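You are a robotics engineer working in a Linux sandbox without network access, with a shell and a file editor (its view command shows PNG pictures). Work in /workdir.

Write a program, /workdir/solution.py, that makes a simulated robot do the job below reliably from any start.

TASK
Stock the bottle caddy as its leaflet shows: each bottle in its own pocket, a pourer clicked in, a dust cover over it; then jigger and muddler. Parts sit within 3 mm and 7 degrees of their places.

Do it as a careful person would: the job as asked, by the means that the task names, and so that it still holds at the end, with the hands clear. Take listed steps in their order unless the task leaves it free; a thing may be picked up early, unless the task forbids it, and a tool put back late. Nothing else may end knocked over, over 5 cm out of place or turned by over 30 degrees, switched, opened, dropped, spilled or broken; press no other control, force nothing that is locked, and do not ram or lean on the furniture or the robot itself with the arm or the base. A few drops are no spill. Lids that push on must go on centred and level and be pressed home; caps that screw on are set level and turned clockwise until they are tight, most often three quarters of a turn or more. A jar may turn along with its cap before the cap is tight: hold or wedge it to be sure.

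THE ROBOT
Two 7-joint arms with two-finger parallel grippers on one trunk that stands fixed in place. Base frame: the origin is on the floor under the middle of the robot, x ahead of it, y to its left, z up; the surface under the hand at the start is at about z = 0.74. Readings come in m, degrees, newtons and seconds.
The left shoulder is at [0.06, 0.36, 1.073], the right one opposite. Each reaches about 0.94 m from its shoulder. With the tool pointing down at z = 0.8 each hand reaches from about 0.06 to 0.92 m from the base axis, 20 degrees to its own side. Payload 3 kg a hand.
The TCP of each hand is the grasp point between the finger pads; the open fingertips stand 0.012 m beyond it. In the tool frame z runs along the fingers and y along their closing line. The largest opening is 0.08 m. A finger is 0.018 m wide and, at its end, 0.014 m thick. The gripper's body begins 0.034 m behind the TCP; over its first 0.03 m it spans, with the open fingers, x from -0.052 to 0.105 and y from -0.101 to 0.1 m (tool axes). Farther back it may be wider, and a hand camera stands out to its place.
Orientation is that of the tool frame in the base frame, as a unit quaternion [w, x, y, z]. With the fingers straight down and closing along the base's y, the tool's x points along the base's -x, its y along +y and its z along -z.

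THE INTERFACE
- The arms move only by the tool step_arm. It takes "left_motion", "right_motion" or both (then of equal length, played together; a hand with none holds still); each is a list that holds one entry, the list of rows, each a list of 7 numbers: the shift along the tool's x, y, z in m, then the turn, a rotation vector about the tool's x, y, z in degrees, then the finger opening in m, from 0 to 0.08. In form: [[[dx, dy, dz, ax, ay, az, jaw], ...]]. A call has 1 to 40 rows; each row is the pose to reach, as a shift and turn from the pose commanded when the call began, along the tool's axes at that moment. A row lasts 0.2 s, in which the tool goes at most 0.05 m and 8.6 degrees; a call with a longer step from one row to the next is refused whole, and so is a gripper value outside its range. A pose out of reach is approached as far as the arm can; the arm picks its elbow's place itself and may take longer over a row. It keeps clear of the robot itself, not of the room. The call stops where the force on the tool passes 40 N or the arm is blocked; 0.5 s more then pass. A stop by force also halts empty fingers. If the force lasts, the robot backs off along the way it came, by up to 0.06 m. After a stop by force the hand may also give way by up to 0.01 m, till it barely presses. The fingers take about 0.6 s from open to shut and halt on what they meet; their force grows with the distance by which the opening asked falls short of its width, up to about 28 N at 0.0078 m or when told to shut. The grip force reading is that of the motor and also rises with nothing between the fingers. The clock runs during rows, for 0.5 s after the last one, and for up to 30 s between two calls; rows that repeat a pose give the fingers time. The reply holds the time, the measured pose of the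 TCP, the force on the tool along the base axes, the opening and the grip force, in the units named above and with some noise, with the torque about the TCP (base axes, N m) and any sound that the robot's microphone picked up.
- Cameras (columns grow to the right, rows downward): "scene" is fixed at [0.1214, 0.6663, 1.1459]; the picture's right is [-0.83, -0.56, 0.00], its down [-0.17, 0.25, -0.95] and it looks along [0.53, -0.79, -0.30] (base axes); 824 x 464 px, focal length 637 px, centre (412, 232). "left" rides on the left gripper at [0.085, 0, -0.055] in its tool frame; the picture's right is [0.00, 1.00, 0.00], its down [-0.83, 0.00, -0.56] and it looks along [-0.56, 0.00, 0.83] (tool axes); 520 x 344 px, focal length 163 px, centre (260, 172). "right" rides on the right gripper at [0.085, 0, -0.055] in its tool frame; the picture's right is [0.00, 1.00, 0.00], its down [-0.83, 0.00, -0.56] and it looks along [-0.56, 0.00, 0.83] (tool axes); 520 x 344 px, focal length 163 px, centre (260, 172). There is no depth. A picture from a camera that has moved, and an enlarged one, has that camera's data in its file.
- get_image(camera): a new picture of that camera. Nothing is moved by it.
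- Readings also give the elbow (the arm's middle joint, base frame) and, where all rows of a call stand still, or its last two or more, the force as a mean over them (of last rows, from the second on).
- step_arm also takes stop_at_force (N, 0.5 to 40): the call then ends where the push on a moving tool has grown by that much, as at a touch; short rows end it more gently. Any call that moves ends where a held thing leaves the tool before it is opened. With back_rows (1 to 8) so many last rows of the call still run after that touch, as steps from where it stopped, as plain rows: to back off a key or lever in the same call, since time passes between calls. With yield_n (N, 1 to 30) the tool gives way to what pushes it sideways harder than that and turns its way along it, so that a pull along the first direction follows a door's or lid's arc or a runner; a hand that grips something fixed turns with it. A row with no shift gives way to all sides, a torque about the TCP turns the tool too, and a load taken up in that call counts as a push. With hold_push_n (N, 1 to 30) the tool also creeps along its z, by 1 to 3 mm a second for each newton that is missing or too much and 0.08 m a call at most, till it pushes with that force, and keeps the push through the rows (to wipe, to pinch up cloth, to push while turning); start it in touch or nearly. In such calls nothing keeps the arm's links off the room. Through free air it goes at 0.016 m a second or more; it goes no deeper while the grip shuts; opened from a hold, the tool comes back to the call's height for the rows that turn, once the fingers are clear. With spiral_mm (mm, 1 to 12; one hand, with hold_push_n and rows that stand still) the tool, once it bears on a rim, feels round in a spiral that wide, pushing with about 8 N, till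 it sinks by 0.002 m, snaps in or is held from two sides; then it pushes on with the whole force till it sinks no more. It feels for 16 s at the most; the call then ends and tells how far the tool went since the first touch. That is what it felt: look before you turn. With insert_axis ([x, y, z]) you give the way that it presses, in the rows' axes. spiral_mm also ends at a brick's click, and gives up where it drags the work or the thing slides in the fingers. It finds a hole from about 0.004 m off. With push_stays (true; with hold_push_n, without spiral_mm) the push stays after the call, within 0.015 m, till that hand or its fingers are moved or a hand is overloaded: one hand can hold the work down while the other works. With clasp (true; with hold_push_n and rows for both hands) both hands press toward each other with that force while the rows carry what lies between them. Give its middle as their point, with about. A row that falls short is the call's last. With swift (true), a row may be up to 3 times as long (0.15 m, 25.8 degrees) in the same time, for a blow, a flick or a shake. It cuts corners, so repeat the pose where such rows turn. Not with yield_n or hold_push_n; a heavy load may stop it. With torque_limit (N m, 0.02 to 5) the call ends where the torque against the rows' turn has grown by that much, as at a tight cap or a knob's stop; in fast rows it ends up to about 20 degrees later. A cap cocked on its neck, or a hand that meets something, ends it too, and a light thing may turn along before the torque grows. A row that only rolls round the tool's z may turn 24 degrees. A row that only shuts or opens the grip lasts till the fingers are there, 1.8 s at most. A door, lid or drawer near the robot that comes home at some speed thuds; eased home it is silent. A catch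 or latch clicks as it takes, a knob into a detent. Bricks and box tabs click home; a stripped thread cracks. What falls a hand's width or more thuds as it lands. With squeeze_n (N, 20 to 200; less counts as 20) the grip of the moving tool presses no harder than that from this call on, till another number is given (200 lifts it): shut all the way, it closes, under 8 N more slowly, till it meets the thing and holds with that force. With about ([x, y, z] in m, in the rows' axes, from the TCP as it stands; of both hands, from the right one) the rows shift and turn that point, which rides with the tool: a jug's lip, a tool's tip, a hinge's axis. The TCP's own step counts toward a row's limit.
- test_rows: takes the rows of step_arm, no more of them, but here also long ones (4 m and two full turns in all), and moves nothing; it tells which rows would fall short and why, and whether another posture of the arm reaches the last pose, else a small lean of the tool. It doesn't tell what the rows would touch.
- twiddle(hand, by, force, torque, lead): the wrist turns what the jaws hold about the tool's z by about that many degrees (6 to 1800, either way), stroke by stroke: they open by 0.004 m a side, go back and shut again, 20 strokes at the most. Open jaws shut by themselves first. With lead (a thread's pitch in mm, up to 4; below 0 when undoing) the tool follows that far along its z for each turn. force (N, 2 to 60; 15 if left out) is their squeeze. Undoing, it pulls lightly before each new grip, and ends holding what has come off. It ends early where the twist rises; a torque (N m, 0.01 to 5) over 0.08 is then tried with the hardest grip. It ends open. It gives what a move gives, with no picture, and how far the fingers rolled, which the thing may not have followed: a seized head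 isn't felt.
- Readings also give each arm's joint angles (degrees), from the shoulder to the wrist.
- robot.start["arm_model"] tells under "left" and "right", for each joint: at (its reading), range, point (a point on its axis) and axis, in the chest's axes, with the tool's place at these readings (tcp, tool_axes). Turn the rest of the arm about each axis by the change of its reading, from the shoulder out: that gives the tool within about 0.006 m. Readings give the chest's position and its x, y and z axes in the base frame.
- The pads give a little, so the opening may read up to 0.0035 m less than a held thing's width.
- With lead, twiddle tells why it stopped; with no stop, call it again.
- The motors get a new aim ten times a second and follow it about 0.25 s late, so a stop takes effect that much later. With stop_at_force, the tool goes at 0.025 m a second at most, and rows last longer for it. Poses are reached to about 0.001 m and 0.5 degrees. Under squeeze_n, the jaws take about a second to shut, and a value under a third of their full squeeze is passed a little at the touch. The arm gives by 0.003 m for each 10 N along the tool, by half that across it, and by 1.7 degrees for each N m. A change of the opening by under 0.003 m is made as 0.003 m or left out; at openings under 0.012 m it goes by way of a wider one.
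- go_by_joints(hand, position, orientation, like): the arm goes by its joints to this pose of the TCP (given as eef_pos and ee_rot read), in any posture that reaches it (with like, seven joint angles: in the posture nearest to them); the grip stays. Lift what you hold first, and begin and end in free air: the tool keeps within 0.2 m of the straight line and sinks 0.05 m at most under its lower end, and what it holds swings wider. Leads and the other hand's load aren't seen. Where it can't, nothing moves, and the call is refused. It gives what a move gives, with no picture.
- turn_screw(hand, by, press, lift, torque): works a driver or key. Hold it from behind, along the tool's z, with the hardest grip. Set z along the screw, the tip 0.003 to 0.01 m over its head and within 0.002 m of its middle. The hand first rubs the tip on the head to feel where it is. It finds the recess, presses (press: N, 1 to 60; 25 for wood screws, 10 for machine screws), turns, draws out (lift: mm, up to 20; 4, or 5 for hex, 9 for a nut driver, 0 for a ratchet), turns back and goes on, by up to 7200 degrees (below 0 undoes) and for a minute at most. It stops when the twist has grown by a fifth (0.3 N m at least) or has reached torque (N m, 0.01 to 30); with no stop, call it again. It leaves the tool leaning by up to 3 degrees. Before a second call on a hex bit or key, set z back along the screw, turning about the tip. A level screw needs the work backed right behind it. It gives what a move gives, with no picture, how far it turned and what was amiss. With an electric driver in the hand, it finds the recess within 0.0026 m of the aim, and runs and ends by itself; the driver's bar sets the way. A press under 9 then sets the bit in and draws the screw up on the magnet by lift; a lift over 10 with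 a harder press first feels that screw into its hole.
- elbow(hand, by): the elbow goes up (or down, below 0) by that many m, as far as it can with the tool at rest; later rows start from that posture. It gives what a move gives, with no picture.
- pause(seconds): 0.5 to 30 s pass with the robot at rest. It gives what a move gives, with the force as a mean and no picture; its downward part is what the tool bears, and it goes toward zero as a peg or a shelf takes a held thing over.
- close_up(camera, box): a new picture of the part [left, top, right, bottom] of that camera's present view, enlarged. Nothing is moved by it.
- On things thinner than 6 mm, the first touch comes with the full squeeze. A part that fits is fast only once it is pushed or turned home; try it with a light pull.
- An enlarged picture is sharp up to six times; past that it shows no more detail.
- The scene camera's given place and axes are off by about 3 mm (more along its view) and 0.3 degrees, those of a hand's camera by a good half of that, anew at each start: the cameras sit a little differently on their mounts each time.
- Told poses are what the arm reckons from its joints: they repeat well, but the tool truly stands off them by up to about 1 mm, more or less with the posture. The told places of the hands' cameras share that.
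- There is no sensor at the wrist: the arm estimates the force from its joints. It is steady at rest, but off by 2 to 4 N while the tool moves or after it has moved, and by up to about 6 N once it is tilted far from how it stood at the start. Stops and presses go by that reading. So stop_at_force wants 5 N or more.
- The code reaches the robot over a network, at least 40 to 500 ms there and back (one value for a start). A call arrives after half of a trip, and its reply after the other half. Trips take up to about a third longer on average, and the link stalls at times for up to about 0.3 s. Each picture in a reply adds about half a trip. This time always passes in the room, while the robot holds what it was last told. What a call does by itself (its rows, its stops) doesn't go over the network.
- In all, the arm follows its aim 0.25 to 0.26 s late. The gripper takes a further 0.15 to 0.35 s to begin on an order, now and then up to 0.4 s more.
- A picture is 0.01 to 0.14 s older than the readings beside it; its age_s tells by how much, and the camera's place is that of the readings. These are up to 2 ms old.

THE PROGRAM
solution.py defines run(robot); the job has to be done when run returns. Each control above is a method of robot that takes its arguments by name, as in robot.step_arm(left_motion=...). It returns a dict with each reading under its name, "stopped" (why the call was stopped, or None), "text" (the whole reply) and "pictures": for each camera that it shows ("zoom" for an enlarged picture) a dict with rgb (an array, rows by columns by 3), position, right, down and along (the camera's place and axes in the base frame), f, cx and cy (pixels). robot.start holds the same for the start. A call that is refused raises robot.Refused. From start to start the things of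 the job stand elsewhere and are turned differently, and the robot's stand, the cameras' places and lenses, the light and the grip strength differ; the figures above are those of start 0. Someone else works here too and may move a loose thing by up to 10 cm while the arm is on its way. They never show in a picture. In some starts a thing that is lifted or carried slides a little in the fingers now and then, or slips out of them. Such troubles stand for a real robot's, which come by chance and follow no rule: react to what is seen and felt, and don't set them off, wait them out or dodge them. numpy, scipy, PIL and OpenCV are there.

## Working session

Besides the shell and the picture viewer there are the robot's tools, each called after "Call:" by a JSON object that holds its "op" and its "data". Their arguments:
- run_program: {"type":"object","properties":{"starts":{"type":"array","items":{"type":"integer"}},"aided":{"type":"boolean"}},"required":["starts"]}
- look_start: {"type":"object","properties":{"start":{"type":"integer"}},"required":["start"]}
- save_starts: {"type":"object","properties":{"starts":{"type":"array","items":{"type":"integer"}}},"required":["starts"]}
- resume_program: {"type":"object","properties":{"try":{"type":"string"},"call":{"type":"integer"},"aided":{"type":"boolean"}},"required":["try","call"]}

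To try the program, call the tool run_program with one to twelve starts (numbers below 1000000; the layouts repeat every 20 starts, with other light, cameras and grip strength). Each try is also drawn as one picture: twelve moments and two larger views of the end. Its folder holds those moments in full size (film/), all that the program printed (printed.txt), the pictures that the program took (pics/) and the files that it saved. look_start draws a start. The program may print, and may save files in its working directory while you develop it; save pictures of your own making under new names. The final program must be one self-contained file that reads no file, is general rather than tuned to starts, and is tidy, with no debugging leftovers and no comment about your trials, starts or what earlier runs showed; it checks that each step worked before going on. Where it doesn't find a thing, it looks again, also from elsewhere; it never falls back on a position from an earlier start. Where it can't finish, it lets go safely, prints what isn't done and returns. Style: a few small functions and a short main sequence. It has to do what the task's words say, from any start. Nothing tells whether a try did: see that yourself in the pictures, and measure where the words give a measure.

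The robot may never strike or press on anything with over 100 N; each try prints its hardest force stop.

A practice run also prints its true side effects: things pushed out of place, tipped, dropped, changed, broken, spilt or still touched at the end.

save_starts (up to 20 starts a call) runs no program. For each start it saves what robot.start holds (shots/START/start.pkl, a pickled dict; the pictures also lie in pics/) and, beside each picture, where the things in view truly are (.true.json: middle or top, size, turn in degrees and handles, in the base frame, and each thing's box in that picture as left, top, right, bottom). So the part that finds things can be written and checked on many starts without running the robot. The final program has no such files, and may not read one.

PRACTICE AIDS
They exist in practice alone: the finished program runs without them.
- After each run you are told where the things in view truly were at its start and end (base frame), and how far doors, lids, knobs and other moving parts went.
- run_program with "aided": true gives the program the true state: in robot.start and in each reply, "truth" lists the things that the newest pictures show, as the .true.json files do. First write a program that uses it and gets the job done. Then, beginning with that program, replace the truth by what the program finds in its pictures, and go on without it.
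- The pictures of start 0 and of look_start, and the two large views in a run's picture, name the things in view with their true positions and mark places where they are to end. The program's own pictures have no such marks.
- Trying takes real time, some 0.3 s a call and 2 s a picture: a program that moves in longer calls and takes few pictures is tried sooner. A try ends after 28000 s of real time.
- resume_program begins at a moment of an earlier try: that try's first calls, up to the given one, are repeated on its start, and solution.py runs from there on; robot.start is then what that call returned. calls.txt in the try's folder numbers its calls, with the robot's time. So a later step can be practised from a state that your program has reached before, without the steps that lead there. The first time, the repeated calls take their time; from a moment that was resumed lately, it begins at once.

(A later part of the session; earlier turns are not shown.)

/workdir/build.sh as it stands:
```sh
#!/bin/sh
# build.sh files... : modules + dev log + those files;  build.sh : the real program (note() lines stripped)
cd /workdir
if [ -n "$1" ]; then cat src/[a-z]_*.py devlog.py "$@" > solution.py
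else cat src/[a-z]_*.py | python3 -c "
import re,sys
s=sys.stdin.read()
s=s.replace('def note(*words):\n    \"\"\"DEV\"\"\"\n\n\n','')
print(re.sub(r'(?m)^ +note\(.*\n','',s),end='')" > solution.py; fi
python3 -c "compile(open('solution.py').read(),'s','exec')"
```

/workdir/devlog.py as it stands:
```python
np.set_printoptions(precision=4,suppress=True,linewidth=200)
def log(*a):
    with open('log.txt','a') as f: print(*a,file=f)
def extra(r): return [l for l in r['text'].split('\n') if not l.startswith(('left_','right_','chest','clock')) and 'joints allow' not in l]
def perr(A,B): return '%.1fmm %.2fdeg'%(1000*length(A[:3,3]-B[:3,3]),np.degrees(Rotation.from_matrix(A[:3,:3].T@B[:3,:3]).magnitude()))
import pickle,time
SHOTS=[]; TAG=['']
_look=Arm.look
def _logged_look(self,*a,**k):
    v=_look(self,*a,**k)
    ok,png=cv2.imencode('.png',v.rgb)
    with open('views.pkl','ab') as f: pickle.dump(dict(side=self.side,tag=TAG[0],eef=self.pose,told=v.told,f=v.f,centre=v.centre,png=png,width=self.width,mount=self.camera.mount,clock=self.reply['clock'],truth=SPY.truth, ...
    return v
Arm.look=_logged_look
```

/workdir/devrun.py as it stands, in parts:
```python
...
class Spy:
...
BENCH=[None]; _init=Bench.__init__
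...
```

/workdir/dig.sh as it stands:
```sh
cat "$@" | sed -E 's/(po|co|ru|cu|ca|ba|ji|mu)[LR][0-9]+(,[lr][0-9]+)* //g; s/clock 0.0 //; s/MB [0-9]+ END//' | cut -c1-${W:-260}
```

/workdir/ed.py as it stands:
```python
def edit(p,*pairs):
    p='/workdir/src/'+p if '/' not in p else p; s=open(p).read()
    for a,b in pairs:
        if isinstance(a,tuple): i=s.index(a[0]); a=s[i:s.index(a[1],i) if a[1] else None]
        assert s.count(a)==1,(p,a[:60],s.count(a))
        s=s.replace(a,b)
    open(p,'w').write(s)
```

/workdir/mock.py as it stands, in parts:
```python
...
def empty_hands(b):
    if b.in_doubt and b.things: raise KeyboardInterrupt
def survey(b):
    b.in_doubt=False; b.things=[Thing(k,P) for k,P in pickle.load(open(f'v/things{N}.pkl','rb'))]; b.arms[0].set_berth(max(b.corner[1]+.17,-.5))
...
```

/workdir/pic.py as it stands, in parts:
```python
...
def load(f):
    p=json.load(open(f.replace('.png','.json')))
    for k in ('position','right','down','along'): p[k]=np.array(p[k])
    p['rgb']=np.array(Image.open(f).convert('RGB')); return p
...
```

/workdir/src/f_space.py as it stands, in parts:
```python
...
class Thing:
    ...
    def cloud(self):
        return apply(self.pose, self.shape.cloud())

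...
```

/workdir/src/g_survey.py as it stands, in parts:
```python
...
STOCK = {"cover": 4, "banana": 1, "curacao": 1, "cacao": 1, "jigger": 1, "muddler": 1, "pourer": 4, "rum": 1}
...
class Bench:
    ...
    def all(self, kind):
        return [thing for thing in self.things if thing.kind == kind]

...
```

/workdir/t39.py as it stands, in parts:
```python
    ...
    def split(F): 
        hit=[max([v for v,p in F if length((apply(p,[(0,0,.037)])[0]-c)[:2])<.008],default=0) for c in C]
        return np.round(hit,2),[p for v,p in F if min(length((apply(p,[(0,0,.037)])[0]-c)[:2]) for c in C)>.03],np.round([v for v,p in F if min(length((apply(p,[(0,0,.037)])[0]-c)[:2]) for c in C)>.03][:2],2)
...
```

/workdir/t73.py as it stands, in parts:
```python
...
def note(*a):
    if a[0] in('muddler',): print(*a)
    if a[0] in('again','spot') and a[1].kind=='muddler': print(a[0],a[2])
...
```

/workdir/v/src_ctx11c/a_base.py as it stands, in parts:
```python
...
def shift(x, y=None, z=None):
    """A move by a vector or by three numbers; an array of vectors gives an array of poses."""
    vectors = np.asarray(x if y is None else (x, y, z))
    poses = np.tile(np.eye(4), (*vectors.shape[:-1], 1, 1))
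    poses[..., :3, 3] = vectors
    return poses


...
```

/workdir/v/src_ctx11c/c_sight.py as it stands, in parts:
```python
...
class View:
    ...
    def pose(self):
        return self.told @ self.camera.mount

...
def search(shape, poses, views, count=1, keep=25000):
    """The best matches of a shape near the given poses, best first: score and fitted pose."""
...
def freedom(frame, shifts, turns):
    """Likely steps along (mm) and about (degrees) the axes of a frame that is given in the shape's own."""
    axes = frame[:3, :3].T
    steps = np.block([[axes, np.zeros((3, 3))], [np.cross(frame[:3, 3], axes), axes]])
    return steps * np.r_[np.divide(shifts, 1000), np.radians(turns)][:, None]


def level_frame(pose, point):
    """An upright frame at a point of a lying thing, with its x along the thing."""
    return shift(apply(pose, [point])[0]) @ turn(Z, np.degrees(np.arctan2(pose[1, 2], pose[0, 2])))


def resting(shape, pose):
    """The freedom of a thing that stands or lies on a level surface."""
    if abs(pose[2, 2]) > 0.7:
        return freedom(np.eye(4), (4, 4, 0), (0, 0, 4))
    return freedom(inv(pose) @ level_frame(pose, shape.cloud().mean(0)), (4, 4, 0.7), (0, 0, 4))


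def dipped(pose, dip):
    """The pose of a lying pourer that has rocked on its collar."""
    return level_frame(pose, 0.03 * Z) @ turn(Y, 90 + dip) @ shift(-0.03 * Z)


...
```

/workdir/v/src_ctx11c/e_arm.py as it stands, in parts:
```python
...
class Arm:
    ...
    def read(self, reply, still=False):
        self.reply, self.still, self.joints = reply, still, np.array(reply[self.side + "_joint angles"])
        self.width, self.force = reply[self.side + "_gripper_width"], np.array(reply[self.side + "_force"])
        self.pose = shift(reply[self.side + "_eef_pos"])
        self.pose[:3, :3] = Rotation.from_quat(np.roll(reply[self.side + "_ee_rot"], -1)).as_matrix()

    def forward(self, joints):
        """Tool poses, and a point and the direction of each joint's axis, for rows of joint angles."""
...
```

```bash
cd /workdir; cat t73.py; cat mock.py; cat probe4.py; cat sum.py
```

```text
__name__='x'; exec(open('epi.py').read())
def note(*a):
    if a[0] in('muddler',): print(*a)
    if a[0] in('again','spot') and a[1].kind=='muddler': print(a[0],a[2])
R=records(last(321)); b=Bench(FakeRobot(321))
b.things=[Thing(k,P) for k,P in pickle.load(open('v/things1.pkl','rb')) if k in('table','leaflet','other leaflet','caddy','block')]
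cast={}; cy=b.one('caddy').pose[:2,3]
for r in R[:2]:
    v=mkview(r); v.balance(grid(cy[0]+np.arange(-.22,.1,.01),cy[1]+np.arange(-.35,.45,.01))); cast[r['side']]=v.camera.cast
def V(lo,hi):
    out=[mkview(r) for r in R if lo<=r['n']<=hi]
    for v in out: v.camera.cast=cast[v.side]
    return out
ims=[]
for lo,hi in ((376,410),(411,420),(431,438),(439,446)):
    W=V(lo,hi); t0=time.time()
    for t,v in candidates(b,'muddler',W,np.array([.83,-.435,0]),.14,True).items():
        print(len(W),round(v,2),t.middle(),angle(t.pose[:3,2],Z),time.time()-t0)
        if len(W)==2: locate(t,W); print('  ',t.middle()); ims+=[overlay(w,[(t.shape,t.pose)]) for w in W]
tile(ims,3,520)
"""python3 mock.py [layouts] : runs the whole program on a kinematic mock, perception stubbed"""
import sys,glob,os
for f in sorted(glob.glob(os.environ.get('SRC','/workdir/src')+'/[a-z]_*.py'))+['devlog.py','devrun.py']: exec(compile(open(f).read(),f,'exec'))
Arm.look=_look
VERBOSE=len(sys.argv)>2; LINES=[]
def log(*a):
    LINES.append(' '.join(map(str,a)))
    if VERBOSE: print(*a,flush=True)
def swinglog(a,q):
    T=a.forward(np.linspace(a.joints,q,30))[0][:,:3,3]; u=unit(T[-1]-T[0]); d=T-T[0]
    if VERBOSE: print('     swing',a.side[0],(q-a.joints).round(0),'off %.2f sink %.2f'%(length(d-np.outer(d@u,u)).max(),min(T[0,2],T[-1,2])-T[:,2].min()),T[-1].round(2))
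class Mock:
    class Refused(Exception): pass
    def __init__(s,n):
        s.start=pickle.load(open(f'/workdir/shots/{n}/start.pkl','rb')); s.state=dict(s.start); s.arms={k:Arm(s,k) for k in('left','right')}; s.snap=False
    def reply(s,text=''):
        for k,a in s.arms.items():
            s.state.update({k+'_eef_pos':a.pose[:3,3],k+'_ee_rot':np.roll(Rotation.from_matrix(a.pose[:3,:3]).as_quat(),1),k+'_joint angles':a.joints,k+'_gripper_width':a.width})
        return {**s.state,'stopped':None,'text':text}
    def go_by_joints(s,hand,position,orientation,like):
        a=s.arms[hand]; swinglog(a,np.array(like)); a.pose=shift(position); a.pose[:3,:3]=Rotation.from_quat(np.roll(orientation,-1)).as_matrix(); a.joints=np.array(like); return s.reply()
    def step_arm(s,**k):
        side='left' if 'left_motion' in k else 'right'; a=s.arms[side]; rows=np.array(k[side+'_motion'][0]); P=a.pose
        d=np.diff(np.r_[np.zeros((1,7)),rows],axis=0); assert len(rows)<=40 and length(d[:,:3]).max()<=.05 and length(d[:,3:6]).max()<=8.6
        for r in (rows[len(rows)//2],rows[-1]):
            a.pose=P@shift(r[:3])@turn(r[3:6],1); q,ok=a.solve(a.pose[None],a.joints); a.joints=q[0]
        if not ok[0] and k.get('stop_at_force',0)<30: log('SHORT',side,a.pose[:3,3].round(3),q[0].round(0))
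        a.width=rows[-1,6] or WIDTH[0]
        if k.get('stop_at_force',0)>30: return s.reply('heard: snap')
        return s.reply()
    def pause(s,seconds): return s.reply()
    def pic(s,camera):
        T=s.arms[camera].pose@s.arms[camera].lens.told
        return dict(rgb=np.random.randint(0,255,(34,52,3),np.uint8),f=16,cx=26,cy=17,right=T[:3,0],down=T[:3,1],along=T[:3,2],position=T[:3,3])
    def get_image(s,camera): return {'pictures':{camera:s.pic(camera)}}
    def close_up(s,camera,box): return {'pictures':{'zoom':s.pic(camera)}}
WIDTH=[0]; _close=close_on
def close_on(arm,pose,grip,*a): WIDTH[0]=grip.width; return _close(arm,pose,grip,*a)
def fit(shape,pose,*a,**k): return pose
def score(*a): return .2
def likeness(*a): return .2
def likeliest(shape,poses,*a): poses=poses.reshape(-1,4,4); return poses[len(poses)//2][None]
def search(shape,poses,views,*a,**k): poses=poses.reshape(-1,4,4); return [(.2,poses[len(poses)//2])]
def agreement(e,shape,poses,views): return np.ones(len(poses))
def empty_hands(b):
    if b.in_doubt and b.things: raise KeyboardInterrupt
def survey(b):
    b.in_doubt=False; b.things=[Thing(k,P) for k,P in pickle.load(open(f'v/things{N}.pkl','rb'))]; b.arms[0].set_berth(max(b.corner[1]+.17,-.5))
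_see=see_spout; _work=work_spout; RNG=np.random.default_rng(1)
def see_spout(b,spout,bottle):
    _see(b,spout,bottle); spout.err=getattr(spout,'err',RNG.uniform(-180,180))
    spout.pose=shift(spout.pose[:3,3])@turn(Z,np.degrees(np.arctan2(*b.one('caddy').pose[1::-1,0]))-90-spout.err); return spout.err
_pinch=plan_pinch
def plan_pinch(b,spout,w): o=_pinch(b,spout,w); spout.err-=o[-1]; return o
if 'HOOK' in os.environ: exec(open(os.environ['HOOK']).read())
for N in eval(sys.argv[1]):
    LINES.clear(); out=''
    try: run(Mock(N))
    except KeyboardInterrupt: pass
    for l in LINES:
        w=l.split()
        if l[0]=='#': out+=(' '+w[3][:2] if w[2]=='STOCK' else ' (%s%s%s)'%(w[3][:3],w[-2],w[2][5:]))+w[-4][0].upper()+w[-3][4:-2]
        elif w[0]=='draw': out+='<%s>'%','.join(w[2:]).replace('.','').strip('[], ') if w[2:] else ''
        elif w[0]=='pinch': out+=',%s%.0f'%(w[1][0],float(w[2]))
        elif w[0] in('EXC','END','SHORT','trouble'): out+=' '+l[-200:]
    print(N,out,flush=True)
# dev probe: lets some loads fall from a few cm, to exercise the recovery
DROPS={'cover':2,'jigger':1,'muddler':1}; _carry=carry; PR=np.random.default_rng(int(time.time()*1000)%100000)
def carry(bench,arm,goal,height):
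    k=arm.load.kind
    if DROPS.get(k) and goal[2,3]>TABLE+.005 and arm.load.stands() and (k!='cover' or PR.random()<.6):
        DROPS[k]-=1; h=PR.uniform(.02,.1); arm.move(above(arm.aim,h))
        if k!='cover' or PR.random()<.7: arm.move(arm.aim@turn(Y,PR.choice([-12,12])))
        arm.move(jaw=.06,rest=3); log('DROPPED',k,'%.2f'%h); arm.move(above(arm.aim,.02),jaw=0,rest=4)
        raise Trouble('probe drop')
    return _carry(bench,arm,goal,height)
"""sum.py N : compact digest of the logs of run N (default: last)"""
import sys,glob,re
ds=sorted(glob.glob('/workdir/runs/*_start*')); n=sys.argv[1] if len(sys.argv)>1 else ds[-1].split('/')[-1][:3]
for d in glob.glob(f'/workdir/runs/{int(n):03d}_start*'):
    out=d.split('start')[-1]+':'
    quiet=False
    for l in open(d+'/log.txt'):
        w=l.split()
        if not w: continue
        if w[0] in('closed','lower') or l[0]=='#': quiet=False
        if l[0]=='#': out+=(' '+w[3][:2] if w[2]=='STOCK' else ' (%s%s)'%(w[3][:3],w[-2]))+w[-4][0].upper()+w[-1][4:]
        elif w[0]=='inspect': out+=' ?'+w[2][:2]; quiet=True
        elif w[0]=='refuted': out+='-'
        elif w[0]=='spot' and quiet: out+='%d'%(100*float(w[1]))+('' if max(abs(float(x)) for x in (re.search(r'e\[(.*?)\]',l) or [0,'0'])[1].split())<5 else 'x')+'/'
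        elif w[0]=='pinch': out+=',%s%.0f'%(w[1][0],float(w[2]))
        elif w[0]=='!' and 'snap' in l: out+='*'
        elif w[0] in('spot','load','recaddy','spout'):
            e=re.search(r'e\[(.*?)\]',l); e=max(abs(float(x)) for x in e.group(1).split()) if e else 0
            t=re.search(r'tilt([\d.]+)/(\d+)',l); t=abs(min(float(t.group(1)),180-float(t.group(1)))-min(float(t.group(2)),180-float(t.group(2)))) if t else 0
            sl=re.search(r'slid \[(.*?)\] \[(.*?)\]',l); sl=max(abs(float(x)) for x in (sl.group(1)+' '+sl.group(2)).split()) if sl else 0
            if .06<float(w[1])<.15 or (float(w[1])>.06 and (e>2.9 or t>4.5 or sl>3.5)): out+='\n     '+' '.join(w)
        elif w[0]=='MOVED' and int(w[w.index('by')+1])<45 and (w[2]=='pourer' or int(w[w.index('by')+1])<6): pass
        elif w[0]=='!' and 'left the tool' in l: out+=' SLIP'+w[6]
        elif w[0]=='trouble' and 'left the tool' in l: pass
        elif w[0]=='lower' and float(w[1])>2.5 or w[0] in('EXC','END','trouble','MOVED','REFUSED','!','DONE','DROPPED'): out+='\n     '+' '.join(w)[:220 if w[0]!='EXC' else 600]
    print(out)
```

```bash
cd /workdir; python3 - <<'E'
import glob,re,collections
C=collections.Counter(); T=collections.Counter()
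for d in sorted(glob.glob('runs/*_start*')):
    try: L=open(d+'/log.txt').read().split('\n')
    except: continue
    if int(d.split('/')[1][:3])<23: continue
    kind=None; out=[]
    for l in L:
        w=l.split()
        if l.startswith('#'):
            kind=w[3]; g=w[-2]+w[-1]; n0=int(w[0][1:]); T[kind]+=1
        if 'left the tool' in l and w[0]=='!':
            C[kind]+=1; out.append('%s:%s:+%d'%(kind,g,int(w[1])-n0))
    if out: print(d[5:],*out)
print(C,T)
E
grep -h "left the tool" runs/044*/log.txt | head -5
```

```text
023_start120 pourer:w39tilt30:+10
028_start171 pourer:w25tilt30:+15 pourer:w25tilt15:+11 pourer:w25tilt30:+14 pourer:w19tilt44:+13 cover:w32tilt0:+13
028_start172 cover:w32tilt0:+11
029_start181 pourer:w25tilt34:+39
030_start200 muddler:w18tilt15:+13
030_start202 muddler:w22tilt0:+13
034_start171 pourer:w25tilt15:+18 pourer:w25tilt15:+13
034_start222 pourer:w25tilt0:+13 pourer:w25tilt30:+14
034_start234 pourer:w25tilt30:+14
034_start239 pourer:w25tilt30:+17
035_start240 pourer:w25tilt31:+15
036_start263 cover:w32tilt0:+14
040_start294 pourer:w39tilt0:+20 pourer:w25tilt15:+15
040_start295 muddler:w22tilt0:+15
041_start300 pourer:w39tilt0:+19
041_start307 pourer:w39tilt30:+13 pourer:w25tilt45:+14 jigger:w42tilt15:+14 muddler:w22tilt30:+16
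042_start310 pourer:w9+tilt15:+18
043_start314 pourer:w25tilt30:+14
043_start320 jigger:w42tilt15:+18
044_start321 muddler:w22tilt30:+12
Counter({'pourer': 20, 'muddler': 5, 'cover': 3, 'jigger': 2}) Counter({'pourer': 578, 'cover': 313, 'cacao': 176, 'muddler': 88, 'rum': 75, 'curacao': 74, 'jigger': 73, 'banana': 71})
  ! 362 step_arm stopped in row 9 (right hand): the held thing left the tool; the commanded pose is now the measured one heard: thud
trouble 362 Trouble('the right arm was stopped on its way: stopped in row 9 (right hand): the held thing left the tool; the commanded pose is now the measured one')
```

```bash
cd /workdir; python3 - <<'E'
import glob,re,collections
for d in sorted(glob.glob('runs/*_start*')):
    try: L=open(d+'/log.txt').read().split('\n')
    except: continue
    if int(d.split('/')[1][:3])<23: continue
    kind=None; out=[]; k=0
    for l in L:
        w=l.split()
        if l.startswith('#'):
            kind=w[3]; g=w[-2]+w[-1]; n0=int(w[0][1:]); k+=1
        if 'left the tool' in l and w[0]=='!': out.append('%d:%s OUT'%(k,kind[:3]))
        sl=re.search(r'slid \[(.*?)\] \[(.*?)\]',l)
        if sl:
            m=max(abs(float(x)) for x in sl.group(1).split())
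            if m>2.5: out.append('%d:%s %.0f'%(k,kind[:3],m))
    if out: print(d[5:],*out,sep=' | ')
E
```

```text
023_start120 | 8:pou 3 | 10:pou OUT
023_start123 | 13:pou 4
023_start125 | 3:cac 5 | 6:pou 5 | 13:pou 13
023_start127 | 3:rum 4 | 6:pou 3 | 13:pou 3
023_start128 | 8:pou 3 | 11:pou 5 | 14:pou 3
028_start171 | 4:ban 5 | 8:pou OUT | 9:pou OUT | 13:pou OUT | 16:pou OUT | 22:cov OUT | 25:cov 3 | 30:cov 3
028_start172 | 19:cov OUT
029_start181 | 11:pou OUT
029_start192 | 5:rum 6
029_start193 | 10:pou 3
030_start200 | 16:mud OUT
030_start202 | 10:cov 3 | 17:mud OUT
030_start213 | 3:cur 6
034_start171 | 8:pou OUT | 10:pou 5 | 14:pou OUT
034_start222 | 12:pou OUT | 14:pou OUT
034_start234 | 9:pou OUT
034_start239 | 2:cur 5 | 6:pou OUT
035_start240 | 7:pou OUT
035_start244 | 3:ban 5
035_start250 | 15:cov 8 | 16:cov 8 | 17:cov 4
035_start253 | 16:cov 24
036_start263 | 13:cov OUT
036_start273 | 15:jig 3
040_start263 | 13:cov 11
040_start294 | 11:pou OUT | 13:pou OUT
040_start295 | 7:pou 4 | 21:mud OUT
041_start300 | 1:cur 5 | 9:pou OUT
041_start304 | 10:cov 18
041_start307 | 8:pou OUT | 10:pou OUT | 21:jig OUT | 25:mud OUT
042_start310 | 3:cur 5 | 9:pou OUT | 12:cov 14
042_start316 | 2:rum 5
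043_start314 | 13:pou OUT
043_start317 | 17:jig 3
043_start320 | 17:jig OUT | 19:jig 3
044_start321 | 7:mud OUT
```

```bash
cd /workdir; cat > /tmp/e.py <<'E'
from ed import edit
edit('c_sight.py',(('def resting(shape, pose):','def dipped'),'''def resting(shape, pose):
    """The freedom of a thing that stands, leans or lies."""
    if abs(pose[2, 2]) > 0.7:
        leans = abs(pose[2, 2]) < 0.999
        return freedom(shift(shape.cloud().mean(0)), (4, 4, 2 * leans), (3 * leans, 3 * leans, 4))
    return freedom(inv(pose) @ level_frame(pose, shape.cloud().mean(0)), (4, 4, 0.7), (0, 0, 4))


'''))
E
PYTHONPATH=. python3 /tmp/e.py; python3 t73.py; grep -A3 -i "muddler" runs/044_start321/log.txt | grep MOVED | head -3
```

```text
muddler [(np.float64(0.3), array([ 0.854, -0.435,  0.767]))]
22 0.3 [ 0.8297 -0.4352  0.8301] 21.425489527312237 2.5428214073181152
muddler [(np.float64(0.35), array([ 0.854, -0.435,  0.767]))]
2 0.35 [ 0.8293 -0.4354  0.8304] 21.160339548831136 0.4863772392272949
spot 0.37924756990650943
   [ 0.8292 -0.4354  0.8306]
muddler [(np.float64(0.15), array([ 0.862, -0.435,  0.755]))]
2 0.15 [ 0.8354 -0.4409  0.8165] 23.680050304393852 0.36745548248291016
spot 0.1747848094875888
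   [ 0.8355 -0.4406  0.8169]
muddler [(np.float64(0.16), array([ 0.854, -0.436,  0.774]))]
2 0.16 [ 0.8362 -0.4313  0.8395] 15.63456725062242 0.3903083801269531
spot 0.201477639314072
   [ 0.8375 -0.4307  0.8392]
  MOVED 362 beech muddler [ 0.83  -0.435  0.83 ] by 25 tilt 21
  MOVED 450 beech muddler [ 0.841 -0.434  0.823] by 12 tilt 10
  MOVED 460 pourer [ 0.873 -0.527  0.753] by 2 tilt 88
```

```bash
cd /workdir; cat > /tmp/e.py <<'E'
from ed import edit
edit('c_sight.py',('freedom(shift(shape.cloud().mean(0)), (4, 4, 2 * leans)','freedom(shift(shape.cloud().mean(0) * Z), (4, 4, 2 * leans)'))
E
PYTHONPATH=. python3 /tmp/e.py
cat > probe6.py <<'E'
# dev probe: lets loads fall at random moments of their carry, to exercise the recovery
PR=np.random.default_rng(int(time.time()*1000)%100000)
DROPS={'pourer':[2,.3],'cover':[2,.55],'jigger':[1,1.],'muddler':[2,.8]}; COUNT=[None]
_close=close_on
_take=take
def take(bench,way):
    d=DROPS.get(way.thing.kind); COUNT[0]=None
    if d and d[0] and PR.random()<d[1]: COUNT[0]=int(PR.integers(0,6))
    return _take(bench,way)
_get=Spy.__getattr__
def _probe_get(s,name):
    f=_get(s,name)
    def call(**k):
        arm=next((a for a in BENCH[0].arms if a.load and (k.get('hand')==a.side or a.side+'_motion' in k)),None)
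        if arm is None or COUNT[0] is None or name not in('step_arm','go_by_joints') or 'stop_at_force' in k: return f(**k)
        if name=='step_arm' and k[arm.side+'_motion'][0][-1][6]>0: COUNT[0]=None; return f(**k)
        if COUNT[0]>0: COUNT[0]-=1; return f(**k)
        COUNT[0]=None; DROPS[arm.load.kind][0]-=1; key=arm.side+'_motion'; step=_get(s,'step_arm')
        if name=='step_arm':
            rows=k[key][0]; f(**{**k,key:[rows[:int(PR.integers((len(rows)+1)//2,len(rows)+1))]]})
        else:
            q=arm.joints+PR.uniform(.3,1)*(np.array(k['like'])-arm.joints); T=arm.forward(q[None])[0][0]
            f(hand=arm.side,position=T[:3,3].tolist(),orientation=np.roll(Rotation.from_matrix(T[:3,:3]).as_quat(),1).tolist(),like=q.tolist())
        r=step(**{key:[[[0,0,0,0,0,0,min(.08,arm.width+.008)]]*4]})
        log('DROPPED',s.n,arm.load.kind,np.round(r[arm.side+'_eef_pos'],3))
        r=step(**{key:[[[0,0,0,0,0,0,0]]*2]})
        return {**r,'stopped':'probe: the held thing left the tool'}
    return call
Spy.__getattr__=_probe_get
def persist(bench,action,*details):
    patience=6
    while True:
        try:
            if bench.in_doubt:
                COUNT[0]=None
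                empty_hands(bench)
                survey(bench)
            return action(bench,*details)
        except (Trouble,bench.robot.Refused) as trouble:
            note("trouble",trouble)
            bench.in_doubt,patience=True,patience-(6 if isinstance(trouble,Missing) else 0 if 'probe' in str(trouble) else 2 if 'no way' in str(trouble) else 1)
            if patience<=0:
                log('EXC GAVE UP',*details)
                if details and details[0] in('pourer','cover'): STOCK[details[0]]-=1
                elif details: STOCK[details[0]]=len(bench.all(details[0]))
                return
E
export OMP_NUM_THREADS=1 OPENBLAS_NUM_THREADS=1
(HOOK=hook3.py python3 mock.py "[2,8]" > o1.txt 2>&1 &) ; HOOK=hook3.py python3 mock.py "[4,6]" > o2.txt 2>&1; sleep 45; sh dig.sh o1.txt o2.txt
```

```text
2  baR0<129,0,20> caR0<94,0,20> poR4<145,0,20>,r0,r0 poR5<45,0,20>,r15,r0 (pouw25>0.61,0.15)R8 (pouw39>0.64,0.21)R10<128,31,20> coL1<142,0,40> coR1<80,0,40> coR1<98,0,20> jiR0<104,0,0> END calls 635 real 57  clear [14. 14.]
4  cuL0<154,0,60> poR2<66,0,20>,r0,r0 poR6<44,31,60>,r15,r0 (pouw25>0.55,0.22)R10 (pouw29>0.61,0.22)L11 coL1<82,0,40> coR1<53,0,0> coR2<88,0,20> jiR0<137,0,0> END calls 622 real 63  clear [32. 29.]
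6  baR0<103,0,20> (pouw29>0.48,0.17)R11 (pouw39+>0.55,0.14)R13<76,0,80> (pouw39+>0.49,0.14)R16 (covw32>0.52,0.17)R5<150,65,100> (pouw39>0.48,0.15)R14<134,10,60> coL1<77,0,40> coR2<51,0,40> END calls 696 real 110  clear [29. 36.]
```

```bash
cd /workdir; sleep 20; sh dig.sh o1.txt | tail -1; ./build.sh devrun.py probe6.py
```

```text
8  baR0<89,0,20> cuR0<23,0,0> (rumw25>0.83,0.14)L9 poR2<59,0,0>,r45,r45 (pouw39++>0.76,0.07)R22<53,19,20> (pouw29++>0.73,0.14)R19 SHORT right [ 0.841 -0.201  0.991] [ 22.  65. -22.  34.   5.  86. -90.],r45,r30 (mudw22>0.81,0.10)R4 (pouw29>0.71,0.12)R16 coR2<21
```

Call:
{"op": "run_program", "data": {"starts": [329,330,333,335,338,341], "aided": true}}

```text
start 329: the program ran to its end; ended at 1988 s after 1205 calls; force stops 0; side effects: none; picture: runs/045_start329/film.png
truly, at the start (base frame, m): bottle caddy middle [0.641, -0.209, 0.765], turned -88.0 degrees; white rum bottle middle [0.529, 0.119, 0.82], turned -129.0 degrees; dust cover middle [0.506, -0.522, 0.77], turned -114.0 degrees; cacao liqueur bottle middle [0.631, 0.142, 0.82], turned 89.0 degrees; dust cover middle [0.516, -0.258, 0.77], turned -7.0 degrees; banana liqueur bottle middle [0.712, 0.148, 0.82], turned 85.0 degrees; dust cover middle [0.565, -0.569, 0.77], turned -162.0 degrees; blue curacao bottle middle [0.634, 0.04, 0.82], turned 10.0 degrees; dust cover middle [0.516, -0.194, 0.77], turned 161.0 degrees; brass jigger middle [0.436, -0.283, 0.777], turned -60.0 degrees; beech muddler middle [0.695, -0.465, 0.817], turned -90.0 degrees; pourer middle [0.48, -0.383, 0.752], turned 54.0 degrees; pourer middle [0.531, -0.396, 0.752], turned 95.0 degrees; pourer middle [0.42, -0.411, 0.752], turned 65.0 degrees; pourer middle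 [0.715, -0.572, 0.752], turned 121.0 degrees; pourer drying block middle [0.635, -0.465, 0.76], turned -90.0 degrees
truly, at the end (base frame, m): bottle caddy middle [0.641, -0.209, 0.765], turned -88.0 degrees; white rum bottle middle [0.676, -0.097, 0.836], turned -128.0 degrees; dust cover middle [0.731, -0.314, 0.765], turned 16.0 degrees; cacao liqueur bottle middle [0.679, -0.171, 0.836], turned 106.0 degrees; dust cover middle [0.68, -0.245, 0.946], turned -54.0 degrees; banana liqueur bottle middle [0.681, -0.245, 0.836], turned 177.0 degrees; dust cover middle [0.676, -0.097, 0.946], turned -102.0 degrees; blue curacao bottle middle [0.681, -0.319, 0.836], turned 13.0 degrees; dust cover middle [0.679, -0.171, 0.946], turned -170.0 degrees; brass jigger middle [0.595, -0.136, 0.793], turned -59.0 degrees; beech muddler middle [0.597, -0.283, 0.824], turned -88.0 degrees; pourer middle [0.681, -0.319, 0.931], turned -88.0 degrees; red nozzle middle [0.49, 0.46, 0.751], turned -90.0 degrees

start 330: the program ran to its end; ended at 3506 s after 2028 calls; force stops 0; side effects: none; picture: runs/045_start330/film.png
truly, at the start (base frame, m): bottle caddy middle [0.692, -0.16, 0.765], turned -90.0 degrees; white rum bottle middle [0.567, 0.042, 0.82], turned 46.0 degrees; dust cover middle [0.479, -0.283, 0.77], turned 92.0 degrees; cacao liqueur bottle middle [0.71, 0.053, 0.82], turned 70.0 degrees; dust cover middle [0.529, -0.459, 0.77], turned 116.0 degrees; banana liqueur bottle middle [0.566, -0.187, 0.82], turned -20.0 degrees; dust cover middle [0.539, -0.089, 0.77], turned 72.0 degrees; blue curacao bottle middle [0.695, 0.168, 0.82], turned 77.0 degrees; dust cover middle [0.652, -0.53, 0.77], turned 151.0 degrees; brass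 jigger middle [0.572, 0.13, 0.777], turned -68.0 degrees; beech muddler middle [0.744, -0.408, 0.817], turned -78.0 degrees; pourer middle [0.473, -0.523, 0.752], turned 94.0 degrees; pourer middle [0.541, -0.35, 0.752], turned -58.0 degrees; pourer middle [0.738, -0.498, 0.752], turned 143.0 degrees; pourer middle [0.58, -0.277, 0.752], turned 1.0 degrees; cream charger middle [0.64, 0.28, 0.782], turned -90.0 degrees
truly, at the end (base frame, m): bottle caddy middle [0.692, -0.16, 0.765], turned -90.0 degrees; white rum bottle middle [0.729, -0.049, 0.836], turned 47.0 degrees; dust cover middle [0.479, -0.283, 0.77], turned 92.0 degrees; cacao liqueur bottle middle [0.73, -0.124, 0.836], turned 173.0 degrees; dust cover middle [0.728, -0.049, 0.946], turned 131.0 degrees; banana liqueur bottle middle [0.73, -0.197, 0.836], turned -21.0 degrees; dust cover middle [0.73, -0.124, 0.946], turned 105.0 degrees; blue curacao bottle middle [0.729, -0.272, 0.836], turned 92.0 degrees; dust cover middle [0.653, -0.531, 0.77], turned 150.0 degrees; brass jigger middle [0.648, -0.086, 0.793], turned -72.0 degrees; beech muddler middle [0.646, -0.235, 0.824], turned -105.0 degrees; pourer middle [0.73, -0.197, 0.931], turned -89.0 degrees; pourer middle [0.783, -0.575, 0.753], turned -119.0 degrees

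start 333: the program ran to its end; ended at 2334 s after 1404 calls; force stops 0; side effects: none; picture: runs/045_start333/film.png
truly, at the start (base frame, m): bottle caddy middle [0.683, -0.107, 0.765], turned -91.0 degrees; white rum bottle middle [0.617, 0.175, 0.82], turned 14.0 degrees; dust cover middle [0.563, -0.183, 0.77], turned 177.0 degrees; cacao liqueur bottle middle [0.53, 0.18, 0.82], turned -92.0 degrees; dust cover middle [0.542, -0.03, 0.77], turned -179.0 degrees; banana liqueur bottle middle [0.819, 0.202, 0.82], turned -37.0 degrees; dust cover middle [0.537, -0.424, 0.77], turned -144.0 degrees; blue curacao bottle middle [0.534, -0.108, 0.82], turned 22.0 degrees; dust cover middle [0.626, -0.483, 0.77], turned -54.0 degrees; brass jigger middle [0.538, 0.055, 0.777], turned -29.0 degrees; beech muddler middle [0.748, -0.346, 0.817], turned -90.0 degrees; pourer middle [0.462, -0.244, 0.752], turned -49.0 degrees; pourer middle [0.602, -0.294, 0.754], turned -135.0 degrees; pourer middle [0.782, -0.427, 0.75], turned -28.0 degrees; pourer middle [0.463, -0.411, 0.752], turned 88.0 degrees; cream charger middle [0.6, 0.33, 0.782], turned -90.0 degrees
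truly, at the end (base frame, m): bottle caddy middle [0.683, -0.107, 0.765], turned -91.0 degrees; white rum bottle middle [0.725, 0.003, 0.836], turned -106.0 degrees; dust cover middle [0.721, -0.145, 0.946], turned -165.0 degrees; cacao liqueur bottle middle [0.723, -0.071, 0.836], turned -94.0 degrees; dust cover middle [0.724, 0.003, 0.946], turned -180.0 degrees; banana liqueur bottle middle [0.721, -0.145, 0.836], turned -83.0 degrees; dust cover middle [0.719, -0.219, 0.946], turned 51.0 degrees; blue curacao bottle middle [0.72, -0.219, 0.836], turned 21.0 degrees; dust cover middle [0.722, -0.071, 0.946], turned 127.0 degrees; brass jigger middle [0.64, -0.031, 0.793], turned -38.0 degrees; beech muddler middle [0.637, -0.181, 0.824], turned -87.0 degrees; pourer middle [0.725, 0.003, 0.931], turned -91.0 degrees

start 335: the program ran to its end; ended at 8716 s after 4248 calls; force stops 0; side effects: none; picture: runs/045_start335/film.png
truly, at the start (base frame, m): bottle caddy middle [0.551, -0.127, 0.765], turned -89.0 degrees; white rum bottle middle [0.664, 0.238, 0.82], turned 108.0 degrees; dust cover middle [0.349, 0.013, 0.77], turned 176.0 degrees; cacao liqueur bottle middle [0.366, 0.196, 0.82], turned 84.0 degrees; dust cover middle [0.399, -0.166, 0.77], turned -9.0 degrees; banana liqueur bottle middle [0.52, 0.192, 0.82], turned 160.0 degrees; dust cover middle [0.355, -0.266, 0.77], turned -42.0 degrees; blue curacao bottle middle [0.418, 0.081, 0.82], turned -124.0 degrees; dust cover middle [0.38, -0.419, 0.77], turned -125.0 degrees; brass jigger middle [0.413, -0.08, 0.777], turned -19.0 degrees; beech muddler middle [0.604, -0.365, 0.817], turned -93.0 degrees; pourer middle [0.654, -0.349, 0.752], turned 0.0 degrees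; pourer middle [0.526, -0.385, 0.762], turned -109.0 degrees; pourer middle [0.676, -0.395, 0.752], turned 139.0 degrees; pourer middle [0.431, -0.244, 0.752], turned 53.0 degrees; pourer drying block middle [0.544, -0.363, 0.76], turned -93.0 degrees
truly, at the end (base frame, m): bottle caddy middle [0.551, -0.127, 0.765], turned -89.0 degrees; white rum bottle middle [0.588, -0.016, 0.836], turned -7.0 degrees; dust cover middle [0.591, -0.237, 0.946], turned -120.0 degrees; cacao liqueur bottle middle [0.589, -0.089, 0.836], turned 85.0 degrees; dust cover middle [0.588, -0.016, 0.946], turned 82.0 degrees; banana liqueur bottle middle [0.59, -0.163, 0.836], turned -142.0 degrees; dust cover middle [0.59, -0.163, 0.946], turned 126.0 degrees; blue curacao bottle middle [0.589, -0.237, 0.836], turned -123.0 degrees; dust cover middle [0.589, -0.09, 0.946], turned -167.0 degrees; brass jigger middle [0.506, -0.053, 0.793], turned 57.0 degrees; beech muddler middle [0.508, -0.202, 0.824], turned -89.0 degrees; pourer middle [0.812, -0.351, 0.753], turned -93.0 degrees; pourer middle [0.59, -0.163, 0.931], turned -87.0 degrees; charger sleeve middle [0.4, 0.42, 0.77], turned -90.0 degrees; white nozzle middle [0.39, 0.495, 0.751], turned -90.0 degrees; red nozzle middle [0.39, 0.56, 0.751], turned -90.0 degrees

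start 338: the program ran to its end; ended at 2945 s after 1579 calls; force stops 0; side effects: none; picture: runs/045_start338/film.png
truly, at the start (base frame, m): bottle caddy middle [0.745, -0.135, 0.765], turned -87.0 degrees; white rum bottle middle [0.733, 0.124, 0.82], turned -24.0 degrees; dust cover middle [0.532, -0.295, 0.77], turned 7.0 degrees; cacao liqueur bottle middle [0.575, 0.16, 0.82], turned 155.0 degrees; dust cover middle [0.696, -0.482, 0.77], turned -163.0 degrees; banana liqueur bottle middle [0.588, -0.023, 0.82], turned -78.0 degrees; dust cover middle [0.528, -0.145, 0.77], turned -128.0 degrees; blue curacao bottle middle [0.682, 0.257, 0.82], turned 83.0 degrees; dust cover middle [0.577, -0.427, 0.77], turned 38.0 degrees; brass jigger middle [0.653, 0.112, 0.777], turned -121.0 degrees; beech muddler middle [0.795, -0.365, 0.817], turned -90.0 degrees; pourer middle [0.633, -0.469, 0.752], turned 97.0 degrees; pourer middle [0.847, -0.369, 0.752], turned 36.0 degrees; pourer middle [0.787, -0.437, 0.752], turned -146.0 degrees; pourer middle [0.607, -0.141, 0.752], turned -145.0 degrees; cream charger middle [0.61, 0.33, 0.782], turned -90.0 degrees
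truly, at the end (base frame, m): bottle caddy middle [0.745, -0.135, 0.765], turned -87.0 degrees; white rum bottle middle [0.776, -0.022, 0.836], turned -80.0 degrees; dust cover middle [0.775, -0.022, 0.946], turned 158.0 degrees; cacao liqueur bottle middle [0.781, -0.097, 0.836], turned 159.0 degrees; dust cover middle [0.785, -0.172, 0.946], turned -135.0 degrees; banana liqueur bottle middle [0.785, -0.171, 0.836], turned -14.0 degrees; dust cover middle [0.79, -0.244, 0.946], turned 180.0 degrees; blue curacao bottle middle [0.79, -0.244, 0.836], turned 118.0 degrees; dust cover middle [0.781, -0.096, 0.946], turned 83.0 degrees; brass jigger middle [0.695, -0.065, 0.793], turned -101.0 degrees; beech muddler middle [0.704, -0.213, 0.824], turned -114.0 degrees; pourer middle [0.79, -0.244, 0.931], turned -85.0 degrees; pourer middle [0.785, -0.171, 0.931], turned -86.0 degrees

start 341: the program ran to its end; ended at 6603 s after 3535 calls; force stops 0; side effects: bc cover on the floor; picture: runs/045_start341/film.png
truly, at the start (base frame, m): bottle caddy middle [0.792, -0.16, 0.765], turned -90.0 degrees; white rum bottle middle [0.925, 0.165, 0.82], turned -104.0 degrees; dust cover middle [0.662, -0.06, 0.77], turned 165.0 degrees; cacao liqueur bottle middle [0.724, 0.059, 0.82], turned -50.0 degrees; dust cover middle [0.677, -0.147, 0.77], turned 56.0 degrees; banana liqueur bottle middle [0.595, 0.128, 0.82], turned -84.0 degrees; dust cover middle [0.627, -0.413, 0.77], turned 4.0 degrees; blue curacao bottle middle [0.62, 0.054, 0.82], turned 180.0 degrees; dust cover middle [0.598, -0.16, 0.77], turned -88.0 degrees; brass jigger middle [0.611, -0.326, 0.777], turned 26.0 degrees; beech muddler middle [0.851, -0.435, 0.817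], turned -88.0 degrees; pourer middle [0.872, -0.529, 0.752], turned 85.0 degrees; pourer middle [0.664, -0.501, 0.752], turned -56.0 degrees; pourer middle [0.942, -0.412, 0.752], turned -158.0 degrees; pourer middle [0.684, -0.289, 0.752], turned -109.0 degrees; cream charger middle [0.66, 0.28, 0.782], turned -90.0 degrees
truly, at the end (base frame, m): bottle caddy middle [0.809, -0.158, 0.765], turned -88.0 degrees; white rum bottle middle [0.843, -0.046, 0.836], turned -151.0 degrees; dust cover middle [0.843, -0.046, 0.946], turned 173.0 degrees; cacao liqueur bottle middle [0.845, -0.119, 0.836], turned -86.0 degrees; dust cover middle [0.847, -0.194, 0.946], turned 105.0 degrees; banana liqueur bottle middle [0.847, -0.194, 0.836], turned -83.0 degrees; dust cover middle [0.845, -0.119, 0.946], turned -28.0 degrees; blue curacao bottle middle [0.85, -0.268, 0.836], turned 121.0 degrees; brass jigger middle [0.763, -0.379, 0.769], turned 4.0 degrees; beech muddler middle [0.765, -0.233, 0.824], turned 163.0 degrees; pourer middle [0.981, -0.396, 0.753], turned 56.0 degrees
```

```bash
cd /workdir; python3 sum.py 45 > v/s45.txt; wc v/s45.txt; for s in 329 330 333 335 338 341; do echo == $s; grep -E "DROPPED|GAVE|trouble|EXC|END" runs/045_start$s/log.txt | grep -v "probe:" | cut -c1-130; done
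```

```text
  274  2670 16635 v/s45.txt
== 329
DROPPED 564 cover [ 0.687 -0.19   1.054]
DROPPED 695 cover [ 0.514 -0.258  0.83 ]
trouble 696 Lost('the cover did not come along')
trouble 881 Lost('no way to take the cover')
trouble 941 Lost('no way to take the cover')
trouble 1000 Lost('no way to take the cover')
EXC GAVE UP cover curacao
DROPPED 1077 jigger [ 0.436 -0.282  0.851]
trouble 1078 Lost('the jigger did not come along')
END calls 1205 clock 1988.4 real 2063 MB 563
== 330
DROPPED 223 pourer [ 0.609 -0.358  0.821]
DROPPED 286 pourer [ 0.591 -0.237  0.803]
trouble 287 Lost('the pourer did not come along')
trouble 633 Trouble('the right arm was stopped on its way: stopped in row 6 (right hand): the held thing left the tool; the comman
trouble 1079 Missing('no pourer is to be seen')
EXC GAVE UP pourer curacao
DROPPED 1143 cover [ 0.644 -0.089  1.023]
DROPPED 1232 cover [ 0.729 -0.048  1.044]
trouble 1308 Lost('the cover is gone')
DROPPED 1493 jigger [0.652 0.13  1.001]
trouble 1610 Lost('the cover did not come along')
trouble 1654 Lost('no way to take the cover')
trouble 1699 Lost('no way to take the cover')
EXC GAVE UP cover rum
trouble 1808 Lost('no way to take the cover')
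trouble 1861 Lost('no way to take the cover')
trouble 1916 Lost('no way to take the cover')
EXC GAVE UP cover banana
END calls 2028 clock 3505.7 real 4056 MB 597
== 333
DROPPED 412 pourer [ 0.724 -0.059  1.048]
DROPPED 545 pourer [ 0.652 -0.384  1.042]
DROPPED 718 cover [ 0.705 -0.049  1.056]
DROPPED 825 cover [ 0.652 -0.407  1.051]
trouble 975 Trouble('the right arm was stopped on its way: stopped in row 6 (right hand): the held thing left the tool; the comman
DROPPED 1114 muddler [ 0.749 -0.344  0.913]
trouble 1115 Lost('the muddler did not come along')
DROPPED 1177 muddler [ 0.748 -0.343  1.184]
DROPPED 1298 jigger [0.538 0.055 0.861]
END calls 1404 clock 2334.3 real 2465 MB 592
== 335
DROPPED 391 pourer [ 0.519 -0.406  0.819]
trouble 392 Lost('the pourer did not come along')
DROPPED 603 pourer [ 0.676 -0.349  1.078]
trouble 743 Lost('no way to take the pourer')
trouble 798 Lost('no way to take the pourer')
trouble 851 Lost('no way to take the pourer')
EXC GAVE UP pourer curacao
DROPPED 931 cover [0.349 0.014 0.821]
trouble 932 Lost('the cover did not come along')
DROPPED 1064 cover [ 0.59  -0.09   1.053]
trouble 1077 Trouble('the cover hangs askew')
DROPPED 1286 jigger [ 0.413 -0.079  0.86 ]
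trouble 1820 Trouble('the way to the cover does not come free')
trouble 2380 Trouble('the way to the cover does not come free')
trouble 2933 Trouble('the way to the cover does not come free')
trouble 3474 Trouble('the way to the cover does not come free')
trouble 4017 Trouble('the way to the cover does not come free')
EXC GAVE UP cover cacao
END calls 4248 clock 8716.0 real 9094 MB 558
== 338
DROPPED 214 pourer [ 0.599 -0.147  0.822]
DROPPED 293 pourer [ 0.776 -0.023  0.998]
DROPPED 472 muddler [ 0.795 -0.365  0.947]
DROPPED 546 muddler [ 0.618 -0.388  1.203]
trouble 692 Lost('the fingers did not get hold of the pourer')
DROPPED 764 cover [ 0.78  -0.164  1.066]
DROPPED 1025 cover [ 0.731 -0.07   1.043]
trouble 1197 Trouble('the cover hangs askew')
END calls 1579 clock 2944.4 real 3054 MB 598
== 341
DROPPED 210 pourer [ 0.669 -0.509  0.822]
DROPPED 287 pourer [ 0.808 -0.186  1.001]
trouble 428 Refused('it found no way there; nothing moved')
DROPPED 779 muddler [0.83  0.021 1.145]
trouble 968 Lost('the fingers did not get hold of the pourer')
trouble 1054 Lost('the fingers did not get hold of the pourer')
trouble 1142 Lost('the fingers did not get hold of the pourer')
trouble 1224 Lost('no way to take the pourer')
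trouble 1283 Lost('no way to take the pourer')
EXC GAVE UP pourer curacao
DROPPED 1385 cover [ 0.628 -0.413  0.841]
DROPPED 1497 cover [ 0.824 -0.08   1.044]
trouble 1752 Lost('the fingers did not get hold of the cover')
trouble 2323 Missing('no cover is to be seen')
EXC GAVE UP cover curacao
DROPPED 2433 jigger [ 0.752 -0.326  0.885]
trouble 2613 Lost('the jigger is gone')
trouble 3286 Missing('no jigger is to be seen')
EXC GAVE UP jigger jigger
DROPPED 3417 muddler [ 0.784 -0.194  1.168]
END calls 3535 clock 6603.0 real 6701 MB 595
```

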